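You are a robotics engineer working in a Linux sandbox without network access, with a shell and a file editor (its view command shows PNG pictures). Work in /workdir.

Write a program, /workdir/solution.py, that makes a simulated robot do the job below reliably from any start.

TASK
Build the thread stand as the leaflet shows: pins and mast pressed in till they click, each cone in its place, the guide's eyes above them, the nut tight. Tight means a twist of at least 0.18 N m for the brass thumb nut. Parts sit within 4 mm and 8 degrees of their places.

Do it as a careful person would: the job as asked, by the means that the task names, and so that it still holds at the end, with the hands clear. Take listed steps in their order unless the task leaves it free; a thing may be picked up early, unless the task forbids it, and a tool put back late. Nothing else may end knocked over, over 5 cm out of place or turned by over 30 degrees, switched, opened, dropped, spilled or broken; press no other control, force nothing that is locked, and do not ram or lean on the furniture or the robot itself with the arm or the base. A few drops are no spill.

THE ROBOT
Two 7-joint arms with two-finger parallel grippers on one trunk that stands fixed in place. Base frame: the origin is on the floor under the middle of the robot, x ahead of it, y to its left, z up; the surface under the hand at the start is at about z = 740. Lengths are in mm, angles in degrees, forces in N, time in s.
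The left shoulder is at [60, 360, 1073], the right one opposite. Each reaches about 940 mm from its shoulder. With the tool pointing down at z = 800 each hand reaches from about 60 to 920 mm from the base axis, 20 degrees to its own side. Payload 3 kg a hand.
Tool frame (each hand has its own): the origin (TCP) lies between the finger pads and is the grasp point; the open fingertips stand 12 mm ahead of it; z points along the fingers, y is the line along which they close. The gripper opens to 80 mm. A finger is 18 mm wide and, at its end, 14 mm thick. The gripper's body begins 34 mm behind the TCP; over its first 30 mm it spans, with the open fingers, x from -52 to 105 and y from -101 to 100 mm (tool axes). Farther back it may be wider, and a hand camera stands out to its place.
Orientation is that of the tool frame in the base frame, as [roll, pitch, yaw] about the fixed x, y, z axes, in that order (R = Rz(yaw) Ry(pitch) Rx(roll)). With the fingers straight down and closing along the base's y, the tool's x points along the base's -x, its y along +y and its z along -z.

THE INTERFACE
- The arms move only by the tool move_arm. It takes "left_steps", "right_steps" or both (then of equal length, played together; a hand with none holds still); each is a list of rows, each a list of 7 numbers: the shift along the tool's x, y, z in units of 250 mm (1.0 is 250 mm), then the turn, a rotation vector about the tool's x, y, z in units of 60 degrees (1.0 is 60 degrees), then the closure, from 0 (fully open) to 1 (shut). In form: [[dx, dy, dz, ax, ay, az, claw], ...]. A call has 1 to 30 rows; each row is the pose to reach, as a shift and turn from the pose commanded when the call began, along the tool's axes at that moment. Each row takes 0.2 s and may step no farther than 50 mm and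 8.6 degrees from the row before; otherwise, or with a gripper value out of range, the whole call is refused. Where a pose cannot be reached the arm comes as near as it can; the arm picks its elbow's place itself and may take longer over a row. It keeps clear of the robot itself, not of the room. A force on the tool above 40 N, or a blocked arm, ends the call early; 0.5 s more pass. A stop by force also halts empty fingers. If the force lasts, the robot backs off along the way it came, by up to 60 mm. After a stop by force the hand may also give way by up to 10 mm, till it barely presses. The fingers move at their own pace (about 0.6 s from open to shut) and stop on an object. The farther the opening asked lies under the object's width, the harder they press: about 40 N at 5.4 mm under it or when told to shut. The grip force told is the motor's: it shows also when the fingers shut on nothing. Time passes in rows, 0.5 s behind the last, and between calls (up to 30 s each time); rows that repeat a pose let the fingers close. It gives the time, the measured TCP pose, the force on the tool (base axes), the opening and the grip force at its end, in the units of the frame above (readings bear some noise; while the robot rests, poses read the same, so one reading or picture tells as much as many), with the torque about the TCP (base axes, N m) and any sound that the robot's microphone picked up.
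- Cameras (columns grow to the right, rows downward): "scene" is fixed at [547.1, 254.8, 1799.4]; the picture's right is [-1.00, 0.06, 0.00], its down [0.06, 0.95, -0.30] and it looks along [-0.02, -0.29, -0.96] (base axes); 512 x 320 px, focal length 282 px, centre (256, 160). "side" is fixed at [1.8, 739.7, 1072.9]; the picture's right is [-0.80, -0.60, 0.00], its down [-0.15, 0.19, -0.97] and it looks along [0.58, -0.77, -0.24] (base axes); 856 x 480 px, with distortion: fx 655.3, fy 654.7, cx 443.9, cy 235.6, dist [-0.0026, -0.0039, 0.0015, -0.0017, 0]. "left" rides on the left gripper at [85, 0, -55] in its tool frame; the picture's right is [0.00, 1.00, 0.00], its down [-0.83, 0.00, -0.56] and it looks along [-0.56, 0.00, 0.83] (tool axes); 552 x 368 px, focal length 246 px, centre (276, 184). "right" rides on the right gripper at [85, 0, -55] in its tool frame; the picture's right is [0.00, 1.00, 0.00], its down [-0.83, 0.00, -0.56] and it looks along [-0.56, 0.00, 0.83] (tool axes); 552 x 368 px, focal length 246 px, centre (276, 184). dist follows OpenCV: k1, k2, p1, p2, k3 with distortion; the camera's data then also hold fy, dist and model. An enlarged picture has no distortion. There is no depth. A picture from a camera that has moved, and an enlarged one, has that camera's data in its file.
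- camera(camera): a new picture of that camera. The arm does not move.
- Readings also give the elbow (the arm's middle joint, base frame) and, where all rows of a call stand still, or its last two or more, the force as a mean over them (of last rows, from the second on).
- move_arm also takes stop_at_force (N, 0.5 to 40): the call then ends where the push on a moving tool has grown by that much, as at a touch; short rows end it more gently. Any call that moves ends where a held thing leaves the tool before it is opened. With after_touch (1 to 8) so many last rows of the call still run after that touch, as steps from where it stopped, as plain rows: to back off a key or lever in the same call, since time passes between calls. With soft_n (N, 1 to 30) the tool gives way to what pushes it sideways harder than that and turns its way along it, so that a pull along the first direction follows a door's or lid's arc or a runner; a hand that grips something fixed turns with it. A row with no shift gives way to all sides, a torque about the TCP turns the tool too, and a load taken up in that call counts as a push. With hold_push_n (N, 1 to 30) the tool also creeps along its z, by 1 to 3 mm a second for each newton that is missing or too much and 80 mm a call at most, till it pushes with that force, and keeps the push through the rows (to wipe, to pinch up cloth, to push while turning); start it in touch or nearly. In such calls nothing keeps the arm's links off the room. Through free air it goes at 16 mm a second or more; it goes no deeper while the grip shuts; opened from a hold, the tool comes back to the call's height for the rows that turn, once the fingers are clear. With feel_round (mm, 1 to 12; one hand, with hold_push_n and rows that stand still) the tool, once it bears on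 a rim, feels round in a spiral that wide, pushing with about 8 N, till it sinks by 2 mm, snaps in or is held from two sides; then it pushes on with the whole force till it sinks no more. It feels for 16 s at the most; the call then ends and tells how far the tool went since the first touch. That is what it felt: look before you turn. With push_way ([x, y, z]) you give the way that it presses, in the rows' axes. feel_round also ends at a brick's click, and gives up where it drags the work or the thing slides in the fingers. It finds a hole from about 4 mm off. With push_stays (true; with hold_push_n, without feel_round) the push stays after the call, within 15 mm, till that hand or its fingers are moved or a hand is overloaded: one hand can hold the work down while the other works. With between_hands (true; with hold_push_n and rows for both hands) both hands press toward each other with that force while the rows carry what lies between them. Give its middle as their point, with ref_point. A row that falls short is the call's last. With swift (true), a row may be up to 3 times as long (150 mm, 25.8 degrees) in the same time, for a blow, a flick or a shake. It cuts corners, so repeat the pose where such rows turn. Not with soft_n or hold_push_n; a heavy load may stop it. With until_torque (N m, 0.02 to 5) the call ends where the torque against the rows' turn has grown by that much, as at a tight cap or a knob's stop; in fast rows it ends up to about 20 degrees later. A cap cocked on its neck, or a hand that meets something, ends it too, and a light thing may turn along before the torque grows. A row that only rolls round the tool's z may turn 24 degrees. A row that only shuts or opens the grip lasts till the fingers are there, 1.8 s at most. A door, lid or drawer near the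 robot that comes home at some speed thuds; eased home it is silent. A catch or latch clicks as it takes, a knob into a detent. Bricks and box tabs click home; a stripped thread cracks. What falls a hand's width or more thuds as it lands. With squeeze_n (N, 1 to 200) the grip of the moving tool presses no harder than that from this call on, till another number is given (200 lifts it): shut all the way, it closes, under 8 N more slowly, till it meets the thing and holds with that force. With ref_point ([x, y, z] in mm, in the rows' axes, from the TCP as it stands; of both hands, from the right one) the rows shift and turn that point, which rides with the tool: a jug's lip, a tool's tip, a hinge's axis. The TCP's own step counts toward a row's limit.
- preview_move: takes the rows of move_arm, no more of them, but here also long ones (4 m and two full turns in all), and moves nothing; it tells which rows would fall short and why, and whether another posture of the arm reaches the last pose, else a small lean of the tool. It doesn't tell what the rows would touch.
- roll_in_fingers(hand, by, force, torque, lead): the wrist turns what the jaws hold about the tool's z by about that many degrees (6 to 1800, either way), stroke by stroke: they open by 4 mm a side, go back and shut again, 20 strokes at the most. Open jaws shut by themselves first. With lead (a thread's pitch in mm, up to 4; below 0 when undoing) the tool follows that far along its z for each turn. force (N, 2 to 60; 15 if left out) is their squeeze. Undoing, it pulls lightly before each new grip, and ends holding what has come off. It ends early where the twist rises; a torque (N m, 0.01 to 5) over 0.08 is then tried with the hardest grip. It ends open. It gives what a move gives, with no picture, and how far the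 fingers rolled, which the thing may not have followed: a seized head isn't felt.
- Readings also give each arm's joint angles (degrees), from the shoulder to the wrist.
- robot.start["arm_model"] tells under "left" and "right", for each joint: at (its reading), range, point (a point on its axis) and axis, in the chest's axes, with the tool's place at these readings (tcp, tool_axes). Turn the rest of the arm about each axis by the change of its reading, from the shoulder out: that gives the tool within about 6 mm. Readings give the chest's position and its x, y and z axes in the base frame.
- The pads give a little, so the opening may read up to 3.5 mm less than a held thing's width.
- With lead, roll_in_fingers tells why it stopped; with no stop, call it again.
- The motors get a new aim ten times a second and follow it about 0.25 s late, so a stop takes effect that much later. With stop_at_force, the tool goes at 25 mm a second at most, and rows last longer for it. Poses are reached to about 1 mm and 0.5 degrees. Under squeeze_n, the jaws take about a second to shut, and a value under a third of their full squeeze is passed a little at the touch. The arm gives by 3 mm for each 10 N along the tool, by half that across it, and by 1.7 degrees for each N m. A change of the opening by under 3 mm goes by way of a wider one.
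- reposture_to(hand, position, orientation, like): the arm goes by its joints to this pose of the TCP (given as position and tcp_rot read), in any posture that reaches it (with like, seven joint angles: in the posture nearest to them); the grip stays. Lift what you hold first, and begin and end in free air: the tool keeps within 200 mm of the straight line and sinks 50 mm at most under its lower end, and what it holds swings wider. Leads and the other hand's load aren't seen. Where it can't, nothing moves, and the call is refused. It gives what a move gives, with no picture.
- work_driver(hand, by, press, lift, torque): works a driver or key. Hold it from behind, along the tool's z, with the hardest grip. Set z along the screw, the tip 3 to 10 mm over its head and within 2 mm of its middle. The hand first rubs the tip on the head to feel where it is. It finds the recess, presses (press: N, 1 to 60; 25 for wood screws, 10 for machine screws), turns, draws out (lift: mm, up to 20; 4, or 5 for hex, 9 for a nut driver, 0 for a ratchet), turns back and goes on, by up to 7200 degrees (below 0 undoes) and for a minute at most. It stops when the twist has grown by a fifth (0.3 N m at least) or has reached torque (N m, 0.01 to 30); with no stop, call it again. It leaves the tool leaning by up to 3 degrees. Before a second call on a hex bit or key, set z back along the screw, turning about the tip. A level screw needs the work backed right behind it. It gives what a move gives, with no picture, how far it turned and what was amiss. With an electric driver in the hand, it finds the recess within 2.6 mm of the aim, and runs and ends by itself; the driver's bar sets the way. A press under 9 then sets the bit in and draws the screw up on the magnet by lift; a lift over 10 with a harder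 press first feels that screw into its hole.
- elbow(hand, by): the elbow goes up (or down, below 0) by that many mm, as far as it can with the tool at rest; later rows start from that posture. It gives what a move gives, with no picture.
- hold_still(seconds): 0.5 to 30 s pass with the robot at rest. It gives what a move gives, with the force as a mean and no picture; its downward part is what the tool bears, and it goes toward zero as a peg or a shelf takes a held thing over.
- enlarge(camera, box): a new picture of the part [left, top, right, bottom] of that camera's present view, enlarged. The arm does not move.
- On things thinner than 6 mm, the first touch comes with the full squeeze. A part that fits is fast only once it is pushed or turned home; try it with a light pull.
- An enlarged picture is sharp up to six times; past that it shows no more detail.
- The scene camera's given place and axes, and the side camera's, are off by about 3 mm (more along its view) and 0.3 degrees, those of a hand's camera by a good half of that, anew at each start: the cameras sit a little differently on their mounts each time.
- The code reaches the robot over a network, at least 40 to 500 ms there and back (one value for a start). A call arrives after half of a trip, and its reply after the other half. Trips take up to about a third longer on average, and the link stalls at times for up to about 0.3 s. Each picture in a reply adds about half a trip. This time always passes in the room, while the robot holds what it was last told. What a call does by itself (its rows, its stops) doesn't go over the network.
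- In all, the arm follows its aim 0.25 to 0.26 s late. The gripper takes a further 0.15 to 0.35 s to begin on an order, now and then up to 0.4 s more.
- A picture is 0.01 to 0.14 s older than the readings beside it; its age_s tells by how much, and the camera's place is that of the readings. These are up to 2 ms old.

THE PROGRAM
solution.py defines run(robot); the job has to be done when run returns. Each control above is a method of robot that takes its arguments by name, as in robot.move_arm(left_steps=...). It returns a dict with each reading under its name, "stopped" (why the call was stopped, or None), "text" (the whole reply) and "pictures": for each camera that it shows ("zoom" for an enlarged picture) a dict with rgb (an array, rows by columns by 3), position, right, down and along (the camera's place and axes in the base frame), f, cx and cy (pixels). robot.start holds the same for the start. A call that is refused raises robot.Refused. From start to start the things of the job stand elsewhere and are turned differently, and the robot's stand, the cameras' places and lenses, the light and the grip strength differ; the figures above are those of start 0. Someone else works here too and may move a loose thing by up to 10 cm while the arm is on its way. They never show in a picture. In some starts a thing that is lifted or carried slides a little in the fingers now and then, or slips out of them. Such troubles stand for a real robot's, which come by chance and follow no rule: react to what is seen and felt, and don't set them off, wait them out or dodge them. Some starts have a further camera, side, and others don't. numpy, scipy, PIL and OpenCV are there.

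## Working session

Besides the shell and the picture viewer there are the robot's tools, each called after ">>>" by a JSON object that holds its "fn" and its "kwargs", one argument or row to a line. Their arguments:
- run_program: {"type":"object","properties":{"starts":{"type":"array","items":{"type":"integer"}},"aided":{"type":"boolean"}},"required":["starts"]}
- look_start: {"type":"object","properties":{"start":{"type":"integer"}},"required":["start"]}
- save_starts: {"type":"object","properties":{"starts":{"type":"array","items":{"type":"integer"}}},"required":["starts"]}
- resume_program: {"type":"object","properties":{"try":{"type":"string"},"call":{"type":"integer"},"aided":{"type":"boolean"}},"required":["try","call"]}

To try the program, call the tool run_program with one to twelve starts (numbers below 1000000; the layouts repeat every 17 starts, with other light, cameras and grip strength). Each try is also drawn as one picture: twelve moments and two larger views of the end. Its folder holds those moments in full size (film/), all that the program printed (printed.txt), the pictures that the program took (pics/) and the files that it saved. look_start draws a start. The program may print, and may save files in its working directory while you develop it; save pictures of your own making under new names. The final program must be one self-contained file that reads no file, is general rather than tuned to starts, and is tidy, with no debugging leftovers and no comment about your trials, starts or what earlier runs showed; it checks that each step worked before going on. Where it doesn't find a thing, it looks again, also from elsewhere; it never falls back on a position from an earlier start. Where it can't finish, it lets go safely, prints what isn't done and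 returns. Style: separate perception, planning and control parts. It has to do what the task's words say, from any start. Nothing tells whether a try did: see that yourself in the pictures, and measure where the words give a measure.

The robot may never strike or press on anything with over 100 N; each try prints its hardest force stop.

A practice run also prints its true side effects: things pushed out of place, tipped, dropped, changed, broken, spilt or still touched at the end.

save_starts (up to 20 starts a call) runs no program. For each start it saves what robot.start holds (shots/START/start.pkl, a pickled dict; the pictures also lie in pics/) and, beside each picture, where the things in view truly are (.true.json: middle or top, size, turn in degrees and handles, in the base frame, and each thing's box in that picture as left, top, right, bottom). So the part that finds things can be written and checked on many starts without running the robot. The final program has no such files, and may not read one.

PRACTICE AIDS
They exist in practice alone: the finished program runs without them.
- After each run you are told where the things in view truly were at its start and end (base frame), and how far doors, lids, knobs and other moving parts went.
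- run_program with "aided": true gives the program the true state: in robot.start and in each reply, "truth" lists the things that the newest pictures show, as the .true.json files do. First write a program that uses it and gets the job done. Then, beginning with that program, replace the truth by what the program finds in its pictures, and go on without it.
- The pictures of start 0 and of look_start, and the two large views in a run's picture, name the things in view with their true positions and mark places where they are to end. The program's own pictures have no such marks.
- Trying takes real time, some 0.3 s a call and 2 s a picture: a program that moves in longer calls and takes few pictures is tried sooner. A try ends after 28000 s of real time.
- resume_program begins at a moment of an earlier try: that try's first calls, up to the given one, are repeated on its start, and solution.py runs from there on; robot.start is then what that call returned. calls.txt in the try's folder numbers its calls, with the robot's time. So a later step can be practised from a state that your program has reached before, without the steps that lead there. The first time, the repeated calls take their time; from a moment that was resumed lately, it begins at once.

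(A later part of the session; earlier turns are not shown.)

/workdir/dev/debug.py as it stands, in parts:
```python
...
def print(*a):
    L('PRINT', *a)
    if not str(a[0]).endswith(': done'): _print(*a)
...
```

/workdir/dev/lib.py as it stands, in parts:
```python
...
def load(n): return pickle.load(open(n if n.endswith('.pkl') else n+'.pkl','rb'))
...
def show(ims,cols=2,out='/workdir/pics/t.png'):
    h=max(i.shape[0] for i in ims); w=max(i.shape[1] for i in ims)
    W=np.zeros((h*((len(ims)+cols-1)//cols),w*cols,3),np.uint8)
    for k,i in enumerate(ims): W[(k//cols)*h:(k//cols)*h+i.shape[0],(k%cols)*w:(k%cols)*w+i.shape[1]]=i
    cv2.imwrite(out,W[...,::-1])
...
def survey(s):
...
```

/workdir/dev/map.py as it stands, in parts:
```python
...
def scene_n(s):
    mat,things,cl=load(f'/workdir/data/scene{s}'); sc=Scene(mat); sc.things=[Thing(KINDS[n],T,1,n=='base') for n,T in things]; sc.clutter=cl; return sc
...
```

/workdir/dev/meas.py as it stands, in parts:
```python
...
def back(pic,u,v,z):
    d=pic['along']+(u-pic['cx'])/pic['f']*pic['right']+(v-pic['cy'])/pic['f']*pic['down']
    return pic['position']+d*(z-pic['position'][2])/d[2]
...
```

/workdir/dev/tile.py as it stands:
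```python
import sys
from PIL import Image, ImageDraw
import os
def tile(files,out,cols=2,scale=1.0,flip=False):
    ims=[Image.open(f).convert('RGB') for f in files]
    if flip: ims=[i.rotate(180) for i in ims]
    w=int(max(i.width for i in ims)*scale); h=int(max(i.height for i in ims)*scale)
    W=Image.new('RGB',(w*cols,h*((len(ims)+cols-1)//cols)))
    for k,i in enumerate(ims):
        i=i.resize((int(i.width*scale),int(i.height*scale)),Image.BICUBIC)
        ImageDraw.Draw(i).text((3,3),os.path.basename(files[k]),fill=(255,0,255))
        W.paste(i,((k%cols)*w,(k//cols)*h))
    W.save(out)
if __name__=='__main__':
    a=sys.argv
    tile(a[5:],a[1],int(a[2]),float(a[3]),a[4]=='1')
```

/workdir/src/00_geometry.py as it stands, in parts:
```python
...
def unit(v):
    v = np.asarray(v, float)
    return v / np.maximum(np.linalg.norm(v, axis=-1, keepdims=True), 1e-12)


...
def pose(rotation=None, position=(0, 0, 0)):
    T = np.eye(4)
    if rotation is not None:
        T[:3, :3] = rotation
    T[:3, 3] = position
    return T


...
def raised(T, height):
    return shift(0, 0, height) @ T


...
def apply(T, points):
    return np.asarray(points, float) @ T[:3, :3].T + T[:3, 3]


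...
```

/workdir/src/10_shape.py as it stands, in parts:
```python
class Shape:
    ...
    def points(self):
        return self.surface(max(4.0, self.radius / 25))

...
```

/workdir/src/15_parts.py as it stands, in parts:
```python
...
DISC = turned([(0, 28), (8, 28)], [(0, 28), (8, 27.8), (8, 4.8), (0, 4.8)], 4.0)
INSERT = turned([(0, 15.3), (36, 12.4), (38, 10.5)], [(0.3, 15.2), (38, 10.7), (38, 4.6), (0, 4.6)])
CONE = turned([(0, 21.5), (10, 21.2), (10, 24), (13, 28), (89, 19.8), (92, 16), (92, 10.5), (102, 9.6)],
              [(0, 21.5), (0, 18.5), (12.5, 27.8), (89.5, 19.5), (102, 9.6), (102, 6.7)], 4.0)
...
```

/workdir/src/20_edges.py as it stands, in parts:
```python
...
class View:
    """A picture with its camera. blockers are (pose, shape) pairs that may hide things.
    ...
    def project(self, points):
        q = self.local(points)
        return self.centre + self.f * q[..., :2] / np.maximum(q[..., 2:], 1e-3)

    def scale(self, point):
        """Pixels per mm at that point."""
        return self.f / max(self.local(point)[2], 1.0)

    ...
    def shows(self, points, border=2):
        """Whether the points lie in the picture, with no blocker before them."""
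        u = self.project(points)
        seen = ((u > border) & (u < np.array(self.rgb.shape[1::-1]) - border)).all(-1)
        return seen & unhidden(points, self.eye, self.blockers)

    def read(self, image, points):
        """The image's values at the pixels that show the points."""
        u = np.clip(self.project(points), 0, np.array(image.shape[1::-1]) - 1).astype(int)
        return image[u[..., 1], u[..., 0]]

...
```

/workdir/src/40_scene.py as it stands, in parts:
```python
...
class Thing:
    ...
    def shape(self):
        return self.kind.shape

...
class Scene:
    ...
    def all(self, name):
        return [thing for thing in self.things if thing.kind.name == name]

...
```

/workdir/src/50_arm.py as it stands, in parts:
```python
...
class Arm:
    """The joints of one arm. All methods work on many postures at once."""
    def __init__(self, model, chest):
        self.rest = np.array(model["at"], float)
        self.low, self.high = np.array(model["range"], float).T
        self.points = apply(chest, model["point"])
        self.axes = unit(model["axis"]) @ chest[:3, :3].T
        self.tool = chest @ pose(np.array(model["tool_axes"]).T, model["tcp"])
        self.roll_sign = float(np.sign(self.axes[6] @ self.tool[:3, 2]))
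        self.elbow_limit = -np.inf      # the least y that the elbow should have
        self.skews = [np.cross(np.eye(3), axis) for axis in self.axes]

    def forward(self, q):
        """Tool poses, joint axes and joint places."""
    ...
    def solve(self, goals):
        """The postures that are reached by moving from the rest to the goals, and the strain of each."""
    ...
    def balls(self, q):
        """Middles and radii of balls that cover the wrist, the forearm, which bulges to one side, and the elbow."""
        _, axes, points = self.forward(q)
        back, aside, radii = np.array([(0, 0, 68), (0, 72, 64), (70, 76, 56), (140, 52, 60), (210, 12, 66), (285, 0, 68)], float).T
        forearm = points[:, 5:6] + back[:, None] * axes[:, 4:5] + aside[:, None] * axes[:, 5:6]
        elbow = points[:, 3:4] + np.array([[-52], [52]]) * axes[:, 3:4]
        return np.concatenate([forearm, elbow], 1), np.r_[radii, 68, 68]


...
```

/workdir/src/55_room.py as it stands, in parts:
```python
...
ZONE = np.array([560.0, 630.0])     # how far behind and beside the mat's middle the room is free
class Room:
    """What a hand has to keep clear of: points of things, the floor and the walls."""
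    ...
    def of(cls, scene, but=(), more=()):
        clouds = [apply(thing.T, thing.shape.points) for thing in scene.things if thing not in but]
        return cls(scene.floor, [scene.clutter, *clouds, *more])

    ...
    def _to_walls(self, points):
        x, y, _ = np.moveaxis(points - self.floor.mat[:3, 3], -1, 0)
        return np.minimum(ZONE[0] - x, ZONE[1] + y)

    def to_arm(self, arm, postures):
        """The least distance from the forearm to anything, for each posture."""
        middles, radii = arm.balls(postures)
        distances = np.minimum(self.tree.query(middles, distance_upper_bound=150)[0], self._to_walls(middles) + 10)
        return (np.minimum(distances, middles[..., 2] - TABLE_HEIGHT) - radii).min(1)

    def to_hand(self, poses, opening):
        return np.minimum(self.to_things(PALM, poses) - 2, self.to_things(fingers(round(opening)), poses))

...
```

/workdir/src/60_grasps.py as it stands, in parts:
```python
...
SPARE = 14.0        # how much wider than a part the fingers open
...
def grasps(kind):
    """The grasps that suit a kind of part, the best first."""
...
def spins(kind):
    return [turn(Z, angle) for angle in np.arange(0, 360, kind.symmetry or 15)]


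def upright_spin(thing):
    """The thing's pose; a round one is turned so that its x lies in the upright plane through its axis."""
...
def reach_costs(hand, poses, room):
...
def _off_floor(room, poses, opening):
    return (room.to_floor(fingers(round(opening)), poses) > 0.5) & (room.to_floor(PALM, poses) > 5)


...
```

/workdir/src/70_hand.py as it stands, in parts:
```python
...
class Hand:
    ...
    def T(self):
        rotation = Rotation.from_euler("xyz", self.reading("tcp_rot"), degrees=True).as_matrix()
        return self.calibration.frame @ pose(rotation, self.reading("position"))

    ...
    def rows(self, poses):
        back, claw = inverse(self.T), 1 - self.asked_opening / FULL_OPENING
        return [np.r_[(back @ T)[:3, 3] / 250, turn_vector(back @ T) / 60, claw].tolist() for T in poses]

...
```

View /workdir/pics/t.png

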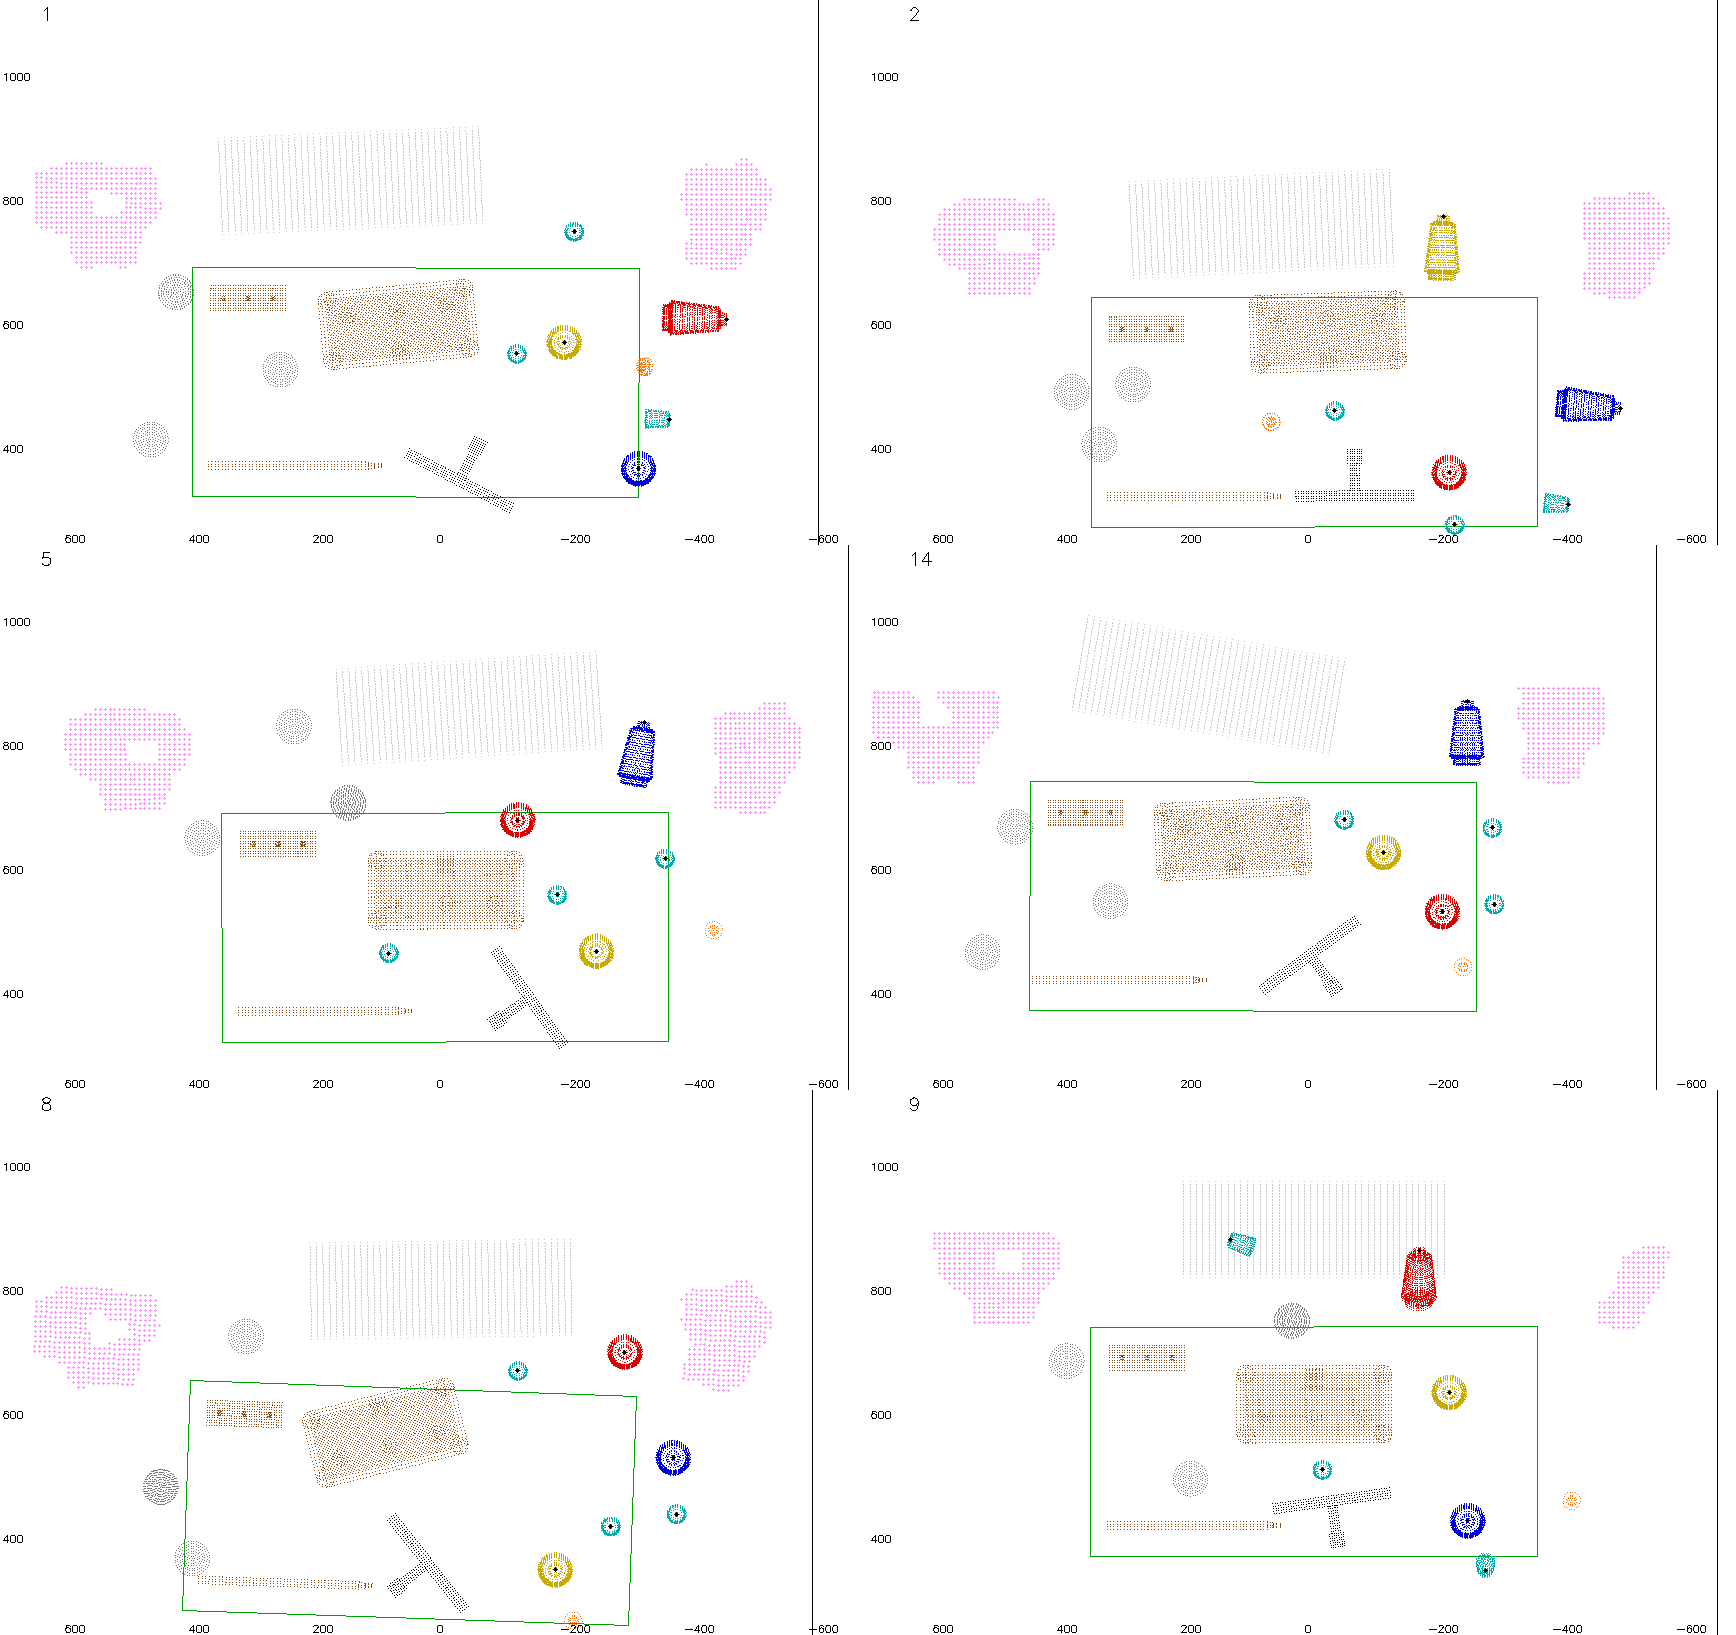

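```bash
cd /workdir; export OMP_NUM_THREADS=1 OPENBLAS_NUM_THREADS=1; cat > dev/why.py <<'EOF'
__name__='x'; exec(open('/workdir/dev/map.py').read())
from types import SimpleNamespace as NS
def hands_n(s,sc):
    st=load(f'/workdir/shots/{s}/start'); H=[NS(name=n,side=1 if n=='left' else -1,arm=Arm(st['arm_model'][n],pose(np.array(st['chest axes']).T,st['chest position']))) for n in ('left','right')]
    for h in H: h.arm.elbow_limit=sc.floor.mat[1,3]-ZONE[1]+200
    return H
def why(s,name,k,top=8):
    sc=scene_n(s); H=hands_n(s,sc); t=sc.all(name)[k]
    if t.shape in (CONE,): sc.things=[x for x in sc.things if x.shape not in (DISC,INSERT)]
    print('==',s,name,t.middle,'axis',t.T[:3,2])
    room=Room.of(sc,but=[t]); itself=Room(sc.floor,[apply(t.T,t.shape.points)]); rows=[]
    for g in grasps(t.kind):
        op=min(80,g.width+SPARE); parts=np.array([upright_spin(t)@x for x in spins(t.kind)]); ok=_off_floor(room,parts@g.T,op)
        G=parts[ok]@g.T
        if not len(G): continue
        for h in H:
            q,st=h.arm.solve(G); ar=room.to_arm(h.arm,q); rc=reach_costs(h,G,room)
            for i in np.flatnonzero(st<1.6):
                path=[raised(G[i],z) for z in (0,10,22,36,55)]
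                rows.append((g.pitch,h.name[0],g.T[2,3],room.to_hand(path,op).min(),itself.to_hand(path,op).min(),st[i],ar[i],rc[i],q[i],G[i]))
    for p in sorted({r[0] for r in rows}):
        r=max((r for r in rows if r[0]==p),key=lambda r:min(r[3]-2,r[4]*4-6,r[6]/2-2,(1-r[5])*20))
        print(f'p{p:4.0f} {r[1]} h{r[2]:.0f} clear {r[3]:.0f} self {r[4]:.0f} strain {r[5]:.2f} arm {r[6]:.0f} cost {r[7]:.1f} q',r[8].round().astype(int),'z',r[9][:3,2])
    return sc,H,t
if len(sys.argv)>1 and sys.argv[0].endswith('why.py'):
    for a in sys.argv[1:]:
        s,n,k=a.split(','); sc,H,t=why(int(s),n,int(k))
    print(H[1].arm.low,H[1].arm.high,H[1].arm.rest)
EOF
python3 dev/why.py "1,red cone,0" "2,yellow cone,0" "5,blue cone,0" "14,blue cone,0" "8,guide,0" "3,nut,0"
```

```text
== 1 red cone [ 616.52 -400.69  763.76] axis [-0.03 -1.   -0.08]
p -96 r h49 clear -27 self 4 strain 0.09 arm -62 cost inf q [  1  37  -4 111   1  46  86] z [-0.26 -0.02 -0.97]
p -80 r h67 clear -29 self 4 strain 0.00 arm -63 cost inf q [ -4  39  -4 109  20  51  69] z [-0.25  0.26 -0.93]
p -65 r h52 clear -28 self 5 strain 0.00 arm -62 cost inf q [ -5  41  -7 106  37  60  57] z [-0.22  0.5  -0.84]
p  65 r h52 clear -28 self 5 strain 0.00 arm -63 cost inf q [  -6   41   -6  106   36   60 -122] z [-0.22  0.5  -0.84]
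p  80 r h51 clear -28 self 5 strain 0.00 arm -63 cost inf q [  -6   38   -1  110   18   50 -109] z [-0.25  0.26 -0.93]
p  96 r h73 clear -27 self 5 strain 0.00 arm -63 cost inf q [ -5  37  -1 111  -3  46 -93] z [-0.26 -0.02 -0.97]
== 2 yellow cone [ 730.42 -206.59  764.37] axis [ 1.   -0.02 -0.09]
p -96 r h49 clear -19 self 4 strain 0.00 arm -40 cost inf q [ 15  50   0  88 -20  47  30] z [ 0.01 -0.26 -0.97]
p -80 r h83 clear -5 self 5 strain 0.58 arm 3 cost inf q [ 4 63  7 64 11 67  3] z [-0.26  0.26 -0.93]
p -65 r h52 clear -7 self 5 strain 1.12 arm -40 cost inf q [ 4 72  7 46 11 90  4] z [-0.5   0.25 -0.83]
p  65 r h52 clear -7 self 5 strain 1.12 arm -39 cost inf q [   1   73   15   46    5   90 -174] z [-0.5   0.25 -0.83]
p  80 r h83 clear -5 self 5 strain 0.58 arm 4 cost 2.1 q [  -2   64   16   64    3   66 -174] z [-0.26  0.26 -0.93]
p  96 r h49 clear -19 self 4 strain 0.00 arm -40 cost inf q [   9   51    8   87  -28   49 -146] z [ 0.01 -0.26 -0.97]
== 5 blue cone [ 793.73 -310.25  762.64] axis [ 0.98 -0.17 -0.1 ]
p -96 r h65 clear -7 self 7 strain 0.35 arm -20 cost inf q [ 2 60  2 70 -3 49 15] z [ 0. -0. -1.]
p -80 r h51 clear -4 self 5 strain 0.88 arm 11 cost 1.6 q [-4 69  6 53 12 72  3] z [-0.22  0.3  -0.93]
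p  80 r h51 clear -4 self 5 strain 0.88 arm 9 cost 2.0 q [  -7   69   13   53    5   72 -174] z [-0.22  0.3  -0.93]
p  96 r h65 clear -7 self 7 strain 0.35 arm -22 cost inf q [  -4   61   10   70  -12   50 -161] z [ 0. -0. -1.]
== 14 blue cone [ 826.94 -246.17  763.37] axis [ 0.99 -0.01 -0.11]
p -96 r h49 clear 10 self 4 strain 0.95 arm 22 cost 1.3 q [ 13  70  -2  50 -14  63  18] z [-0.   -0.26 -0.97]
p  96 r h49 clear 10 self 4 strain 0.95 arm 25 cost 1.5 q [   8   71    7   50  -24   65 -159] z [-0.   -0.26 -0.97]
== 8 guide [346.15  56.07 753.34] axis [-0. -0.  1.]
== 3 nut [ 419.27 -288.69  746.87] axis [-0.  0.  1.]
p -25 l h16 clear 1 self 7 strain 0.10 arm 9 cost inf q [ 56  54   4  95 -18   7  15] z [ 0.21 -0.37 -0.91]
p   0 l h18 clear 20 self 7 strain 0.28 arm 156 cost inf q [ 51  61  14  72 -16  49   9] z [ 0. -0. -1.]
p  25 l h16 clear -1 self 7 strain 0.48 arm 12 cost inf q [46 57 16 84 20 31 97] z [-0.21 -0.37 -0.91]
[-164.  -99. -164.    6. -164.  -33. -209.] [164.  99. 164. 174. 164. 179. 119.] [  4.94  -0.56   3.9  117.54   0.04  63.01   8.8 ]
```

```bash
cd /workdir; export OMP_NUM_THREADS=1 OPENBLAS_NUM_THREADS=1; cat > /tmp/a.py <<'EOF'
exec(open('/workdir/dev/why.py').read())
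for s,q in ((1,[-5,37,-1,111,-3,46,-93]),(2,[9,51,8,87,-28,49,-146]),(5,[-4,61,10,70,-12,50,-161])):
    sc=scene_n(s); H=hands_n(s,sc); room=Room.of(sc); m,r=H[1].arm.balls(np.array([q],float))
    print(s,H[1].arm.forward(np.array([q],float))[0][0][:3,3], sc.clutter[:,2].max())
    for a,b in zip(m[0],r):
        d,i=room.tree.query(a); print(a,b,round(d-b),room.points[i],room._to_walls(a)+10-b)
print(len(sc.clutter))
sc=scene_n(8); t=sc.all('guide')[0]; print(t.T, sc.floor.mat)
sc=scene_n(3); print(sc.floor.mat[:3,3])
EOF
python3 /tmp/a.py; python3 dev/tile.py pics/t.png 2 1.6 0 shots/1/pics/000_scene.png shots/2/pics/000_scene.png
```

```text
1 [ 621.45 -424.67  771.86] 848.0
[ 586.84 -414.23  993.79] 68.0 115 [ 696.39 -427.05  848.  ] 108.39392752675263
[ 590.93 -342.4   991.04] 64.0 126 [ 704.46 -395.07  848.  ] 184.2252181377121
[ 628.01 -342.78  931.53] 56.0 69 [ 704.46 -395.07  848.  ] 191.84817792607936
[ 663.49 -371.09  873.09] 60.0 -6 [ 704.46 -395.07  848.  ] 159.5367469212958
[ 698.07 -415.36  815.26] 66.0 -59 [ 704.41 -419.07  816.  ] 109.26280689185444
[ 736.87 -432.01  752.13] 68.0 -65 [ 736.37 -435.14  752.  ] 90.61128140786428
[ 309.76 -435.34 1276.29] 68.0 377 [ 370.88 -318.95  851.  ] 87.2799808389965
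[ 320.27 -331.88 1275.19] 68.0 359 [ 365.08 -313.73  851.01] 190.74184279447547
2 [ 730.86 -205.78  768.93] 848.0
[ 655.62 -200.57  980.85] 68.0 105 [ 790.18 -123.64  902.98] 311.21970693463857
[ 615.4  -142.96  965.13] 64.0 120 [ 775.27 -124.31  876.16] 355.4412763360915
[ 657.47 -122.87  912.76] 56.0 65 [ 764.85 -114.52  858.29] 321.36422480249746
[ 715.19 -125.19  866.51] 60.0 -12 [ 755.39 -125.2   840.39] 259.6454518350049
[ 781.85 -140.31  823.76] 66.0 -38 [ 762.38 -124.86  836.5 ] 186.9885523338561
[ 836.03 -131.82  771.21] 68.0 19 [ 781.65 -198.61  762.33] 130.80826118324808
[ 364.44 -352.33 1202.58] 68.0 305 [ 368.48 -226.84  850.97] 219.67572247775377
[ 339.3  -252.05 1213.84] 68.0 297 [ 361.06 -224.42  850.97] 319.9619720513758
5 [ 807.77 -322.29  762.85] 848.0
[ 720.73 -334.03  969.94] 68.0 90 [ 722.51 -433.79  848.  ] 236.26344474333519
[ 709.88 -262.85  969.41] 64.0 119 [ 687.2 -124.6  851.3] 309.572230285465
[ 762.29 -251.16  924.32] 56.0 67 [ 871.75 -246.81  867.56] 265.16112116402485
[ 818.92 -267.16  879.45] 60.0 -4 [ 861.85 -247.47  849.66] 204.53337842042106
[ 877.96 -298.96  834.69] 66.0 -12 [ 863.87 -247.33  836.83] 139.49613074986667
[ 936.57 -302.54  786.51] 68.0 26 [ 845.57 -311.8   763.77] 78.8888391762489
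[ 376.86 -419.1  1147.28] 68.0 286 [ 471.84 -250.98  850.76] 151.19661168061106
[ 375.27 -316.31 1163.07] 68.0 265 [ 468.38 -248.98  850.76] 253.97822843197815
6462
[[  0.78  -0.62  -0.   327.21]
 [  0.62   0.78  -0.    79.99]
 [  0.     0.     1.   748.39]
 [  0.     0.     0.     1.  ]] [[  1.     0.03   0.   463.37]
 [ -0.03   1.    -0.    60.15]
 [ -0.     0.     1.   748.99]
 [  0.     0.     0.     1.  ]]
[513.33  99.89 749.  ]
```

```bash
cd /workdir; export OMP_NUM_THREADS=1 OPENBLAS_NUM_THREADS=1; sed -i 's/forearm = points\[:, 5:6\] + back\[:, None\] \* axes\[:, 4:5\] + aside/forearm = points[:, 5:6] - back[:, None] * axes[:, 4:5] + aside/' src/50_arm.py
cat > /tmp/a.py <<'EOF'
exec(open('/workdir/dev/why.py').read())
sc=scene_n(0); H=hands_n(0,sc)
for h in H:
    m,r=h.arm.balls(h.arm.rest[None]); print(m[0].round().tolist())
EOF
python3 /tmp/a.py; python3 dev/why.py "1,red cone,0" "2,yellow cone,0" "5,blue cone,0" "14,blue cone,0" "10,disc,0" "10,disc,1" "10,disc,2"
```

```text
[[446.0, 215.0, 1210.0], [470.0, 283.0, 1210.0], [522.0, 268.0, 1165.0], [564.0, 227.0, 1120.0], [601.0, 171.0, 1075.0], [651.0, 140.0, 1027.0], [102.0, 287.0, 1393.0], [138.0, 384.0, 1393.0]]
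[[438.0, -276.0, 1262.0], [424.0, -205.0, 1262.0], [365.0, -213.0, 1300.0], [312.0, -248.0, 1337.0], [261.0, -299.0, 1375.0], [202.0, -323.0, 1415.0], [88.0, -400.0, 1400.0], [66.0, -299.0, 1398.0]]
== 1 red cone [ 616.52 -400.69  763.76] axis [-0.03 -1.   -0.08]
p -96 r h49 clear -3 self 4 strain 0.42 arm 79 cost 0.6 q [  0  33  -3 132   7   0  84] z [ 0.26 -0.03 -0.97]
p -80 r h51 clear -7 self 5 strain 0.67 arm 80 cost 0.8 q [-10  33   9 126  58  12  32] z [ 0.26  0.24 -0.93]
p -65 r h52 clear -7 self 5 strain 0.05 arm 79 cost 0.2 q [ -7  33  -1 122  71  34  17] z [ 0.25  0.48 -0.84]
p  65 r h52 clear -7 self 5 strain 0.06 arm 75 cost 0.4 q [  -9   33    0  122   70   33 -163] z [ 0.25  0.48 -0.84]
p  80 r h51 clear -7 self 5 strain 0.68 arm 68 cost 1.0 q [ -15   33   13  127   53   11 -145] z [ 0.26  0.24 -0.93]
p  96 r h49 clear -3 self 4 strain 0.44 arm 64 cost 0.6 q [ -5  32  -1 132 -11   0 -82] z [ 0.26 -0.03 -0.97]
== 2 yellow cone [ 730.42 -206.59  764.37] axis [ 1.   -0.02 -0.09]
p -96 r h49 clear -3 self 4 strain 0.00 arm 161 cost 0.1 q [ 3 48  9 95 14 34  0] z [ 0.02  0.26 -0.97]
p -80 r h83 clear -5 self 5 strain 0.58 arm 61 cost 0.7 q [ 4 63  7 64 11 67  3] z [-0.26  0.26 -0.93]
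p -65 r h60 clear -7 self 5 strain 1.45 arm 45 cost inf q [ 4 78  7 36 11 95  5] z [-0.5   0.25 -0.83]
p  65 r h60 clear -7 self 5 strain 1.45 arm 48 cost inf q [   2   78   14   36    5   95 -174] z [-0.5   0.25 -0.83]
p  80 r h83 clear -5 self 5 strain 0.58 arm 67 cost 0.9 q [  -2   64   16   64    3   66 -174] z [-0.26  0.26 -0.93]
p  96 r h49 clear -3 self 4 strain 0.00 arm 158 cost 0.3 q [  -6   50   18   96    1   34 -172] z [ 0.02  0.26 -0.97]
== 5 blue cone [ 793.73 -310.25  762.64] axis [ 0.98 -0.17 -0.1 ]
p -96 r h49 clear 1 self 7 strain 0.18 arm 166 cost 0.2 q [ 2 57  2 77 -3 46 15] z [ 0. -0. -1.]
p -80 r h51 clear -4 self 5 strain 0.88 arm 147 cost 1.0 q [-4 69  6 53 12 72  3] z [-0.22  0.3  -0.93]
p  80 r h51 clear -4 self 5 strain 0.88 arm 79 cost 1.2 q [  -7   69   13   53    5   72 -174] z [-0.22  0.3  -0.93]
p  96 r h49 clear 1 self 7 strain 0.18 arm 152 cost 0.4 q [  -4   57   11   76  -12   47 -160] z [ 0. -0. -1.]
== 14 blue cone [ 826.94 -246.17  763.37] axis [ 0.99 -0.01 -0.11]
p -96 r h49 clear 10 self 4 strain 0.95 arm 73 cost 1.0 q [ 13  70  -2  50 -14  63  18] z [-0.   -0.26 -0.97]
p  96 r h49 clear 10 self 4 strain 0.95 arm 75 cost 1.2 q [   8   71    7   50  -24   65 -159] z [-0.   -0.26 -0.97]
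== 10 disc [793.41  44.21 752.78] axis [-0. -0.  1.]
p   0 l h15 clear 16 self 7 strain 1.47 arm -62 cost inf q [  19   80   13   35  -14   66 -138] z [ 0.  0. -1.]
p  20 r h17 clear 7 self 7 strain 0.78 arm 41 cost 1.2 q [  22   74   14   52  -27   37 -152] z [ 0.33  0.09 -0.94]
p  40 r h18 clear -1 self 7 strain 1.22 arm 10 cost inf q [17 80 14 40 32 50 89] z [ 0.    0.64 -0.77]
p  46 r h18 clear -4 self 7 strain 1.15 arm 4 cost inf q [16 81 15 42 39 50 83] z [ 0.    0.72 -0.69]
== 10 disc [822.1  386.43 749.17] axis [ 0.17 -0.    0.98]
p  20 l h17 clear -10 self 7 strain 1.18 arm -24 cost inf q [  0  63  -7  66  27  50 116] z [ 0.07 -0.24 -0.97]
p  40 l h18 clear -30 self 7 strain 0.39 arm -73 cost inf q [-11  59   7  78  44  35  95] z [ 0.31 -0.46 -0.83]
p  46 l h18 clear -27 self 7 strain 0.11 arm -80 cost inf q [-14  59  11  80  52  33  86] z [ 0.38 -0.51 -0.77]
== 10 disc [485.52 464.6  744.01] axis [0. 0. 1.]
p  40 l h18 clear 22 self 7 strain 0.00 arm -109 cost inf q [-23  30  -1 131  50  51  22] z [-0.   -0.64 -0.77]
p  46 l h18 clear 22 self 7 strain 0.00 arm -116 cost inf q [-25  32  -2 129  51  57  20] z [-0.   -0.72 -0.69]
[-164.  -99. -164.    6. -164.  -33. -209.] [164.  99. 164. 174. 164. 179. 119.] [ 12.2  -14.31   9.   141.96   2.81  52.23  19.2 ]
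```

View /workdir/pics/t.png

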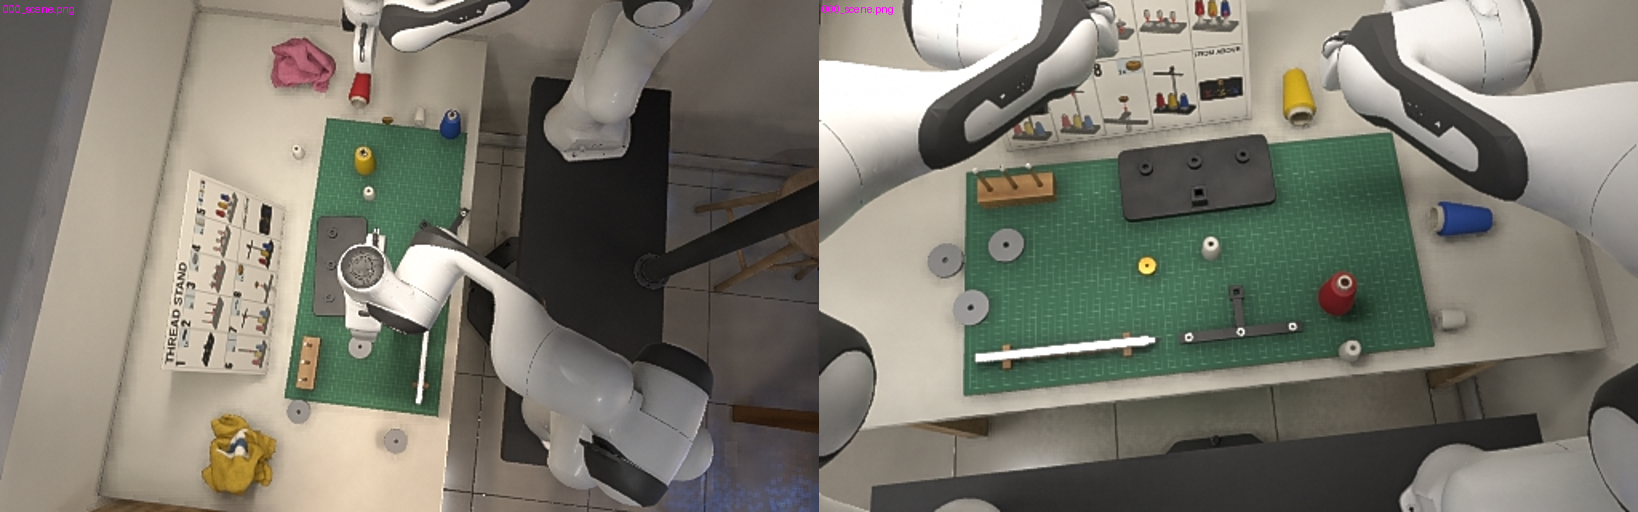

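```bash
cd /workdir; export OMP_NUM_THREADS=1 OPENBLAS_NUM_THREADS=1; python3 - <<'EOF'
p='src/50_arm.py'; s=open(p).read()
s=s.replace("forearm = points[:, 5:6] - back[:, None] * axes[:, 4:5] + aside","forearm = points[:, 5:6] + self.forearm_sign * back[:, None] * axes[:, 4:5] + aside")
s=s.replace("        self.elbow_limit = -np.inf ","        self.forearm_sign = float(np.sign(self.axes[4] @ (self.points[3] - self.points[5])))\n        self.elbow_limit = -np.inf ")
open(p,'w').write(s)
EOF
python3 /tmp/a.py; python3 - <<'EOF'
import json
for s in (1,2,5,14,10):
    d=json.load(open(f'/workdir/shots/{s}/pics/000_scene.true.json'))
    d=d if isinstance(d,list) else d.get('things',d)
    for o in d:
        if not any(k in o['name'] for k in ('cone','disc','insert','pin','mast','nut','guide','base')): print(s,o)
EOF
```

```text
[[446.0, 215.0, 1210.0], [470.0, 283.0, 1210.0], [421.0, 305.0, 1255.0], [363.0, 301.0, 1300.0], [299.0, 282.0, 1345.0], [240.0, 291.0, 1393.0], [102.0, 287.0, 1393.0], [138.0, 384.0, 1393.0]]
[[438.0, -276.0, 1262.0], [424.0, -205.0, 1262.0], [365.0, -213.0, 1300.0], [312.0, -248.0, 1337.0], [261.0, -299.0, 1375.0], [202.0, -323.0, 1415.0], [88.0, -400.0, 1400.0], [66.0, -299.0, 1398.0]]
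```

```bash
cd /workdir; export OMP_NUM_THREADS=1 OPENBLAS_NUM_THREADS=1; cat > /tmp/a.py <<'EOF'
exec(open('/workdir/dev/why.py').read())
s=1; V,fl,T,d=survey(s); sc=scene_n(s); c=sc.clutter[sc.clutter[:,1]<0]; ims=[]
for v in V:
    if v.shows(c).mean()>.5:
        im=(255*(v.rgb/255.)**.7).astype(np.uint8); print(v.eye)
        for z,col in ((744,(0,0,255)),(784,(0,255,0)),(848,(255,0,0))):
            p=c[np.abs(c[:,2]-z)<3]
            if len(p): cv2.polylines(im,[cv2.convexHull(v.project(p).astype(np.int32))],True,col)
        ims.append(im[::-1,::-1])
show(ims,3)
EOF
python3 /tmp/a.py
```

```text
[ 599.01 -399.68 1129.44]
```

View /workdir/pics/t.png

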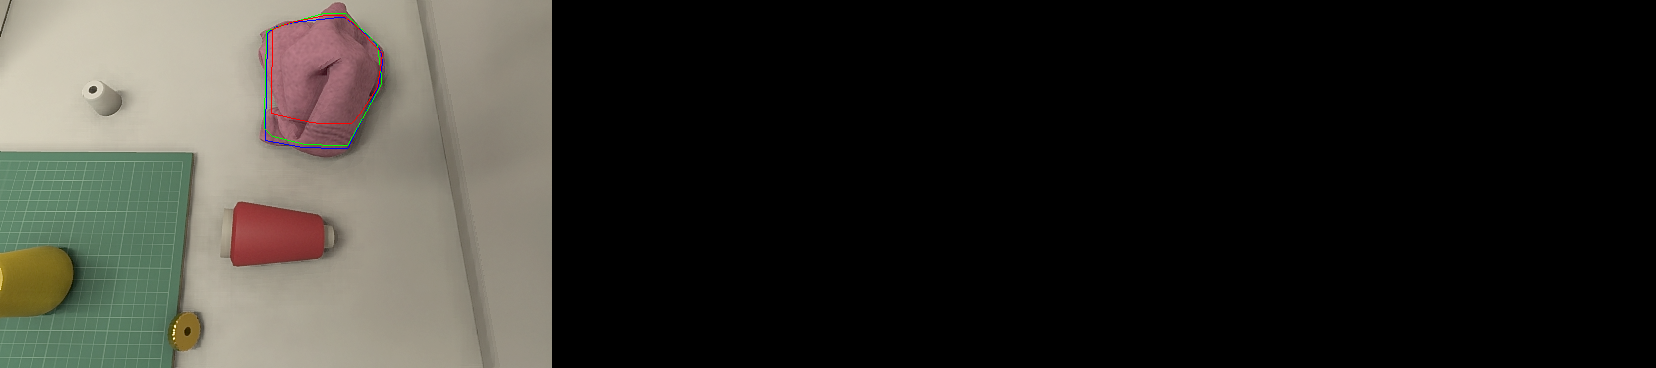

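```bash
cd /workdir; export OMP_NUM_THREADS=1 OPENBLAS_NUM_THREADS=1; cat > /tmp/a.py <<'EOF'
exec(open('/workdir/dev/why.py').read())
ims=[]
for s in range(17):
    st=load(f'/workdir/shots/{s}/start')
    if 'side' not in st['pictures']: continue
    v=View(st['pictures']['side']); sc=scene_n(s)
    for sg in (-1,1):
        c=sc.clutter[sc.clutter[:,1]*sg>0]
        if not len(c) or v.shows(c).mean()<.8: continue
        m=c[c[:,2]<750].mean(0); u=v.project(m); k=v.scale(m)
        if k<.6: continue
        z=200/(k*130); M=np.array([[z,0,200-z*u[0]],[0,z,200-z*u[1]]]); im=cv2.warpAffine(v.rgb,M,(400,300))
        for h in (0,20,40,60,80,100):
            p=v.project(np.r_[m[:2],740+h])*z+M[:,2]; cv2.circle(im,tuple(p.astype(int).tolist()),2,(0,0,255),-1)
        cv2.putText(im,f'{s} el{np.degrees(np.arcsin(unit(v.eye-m)[2])):.0f}',(5,20),0,.6,(0,0,255),2); ims.append(im)
print(len(ims)); show(ims[:6],3)
EOF
python3 /tmp/a.py
```

```text
9
```

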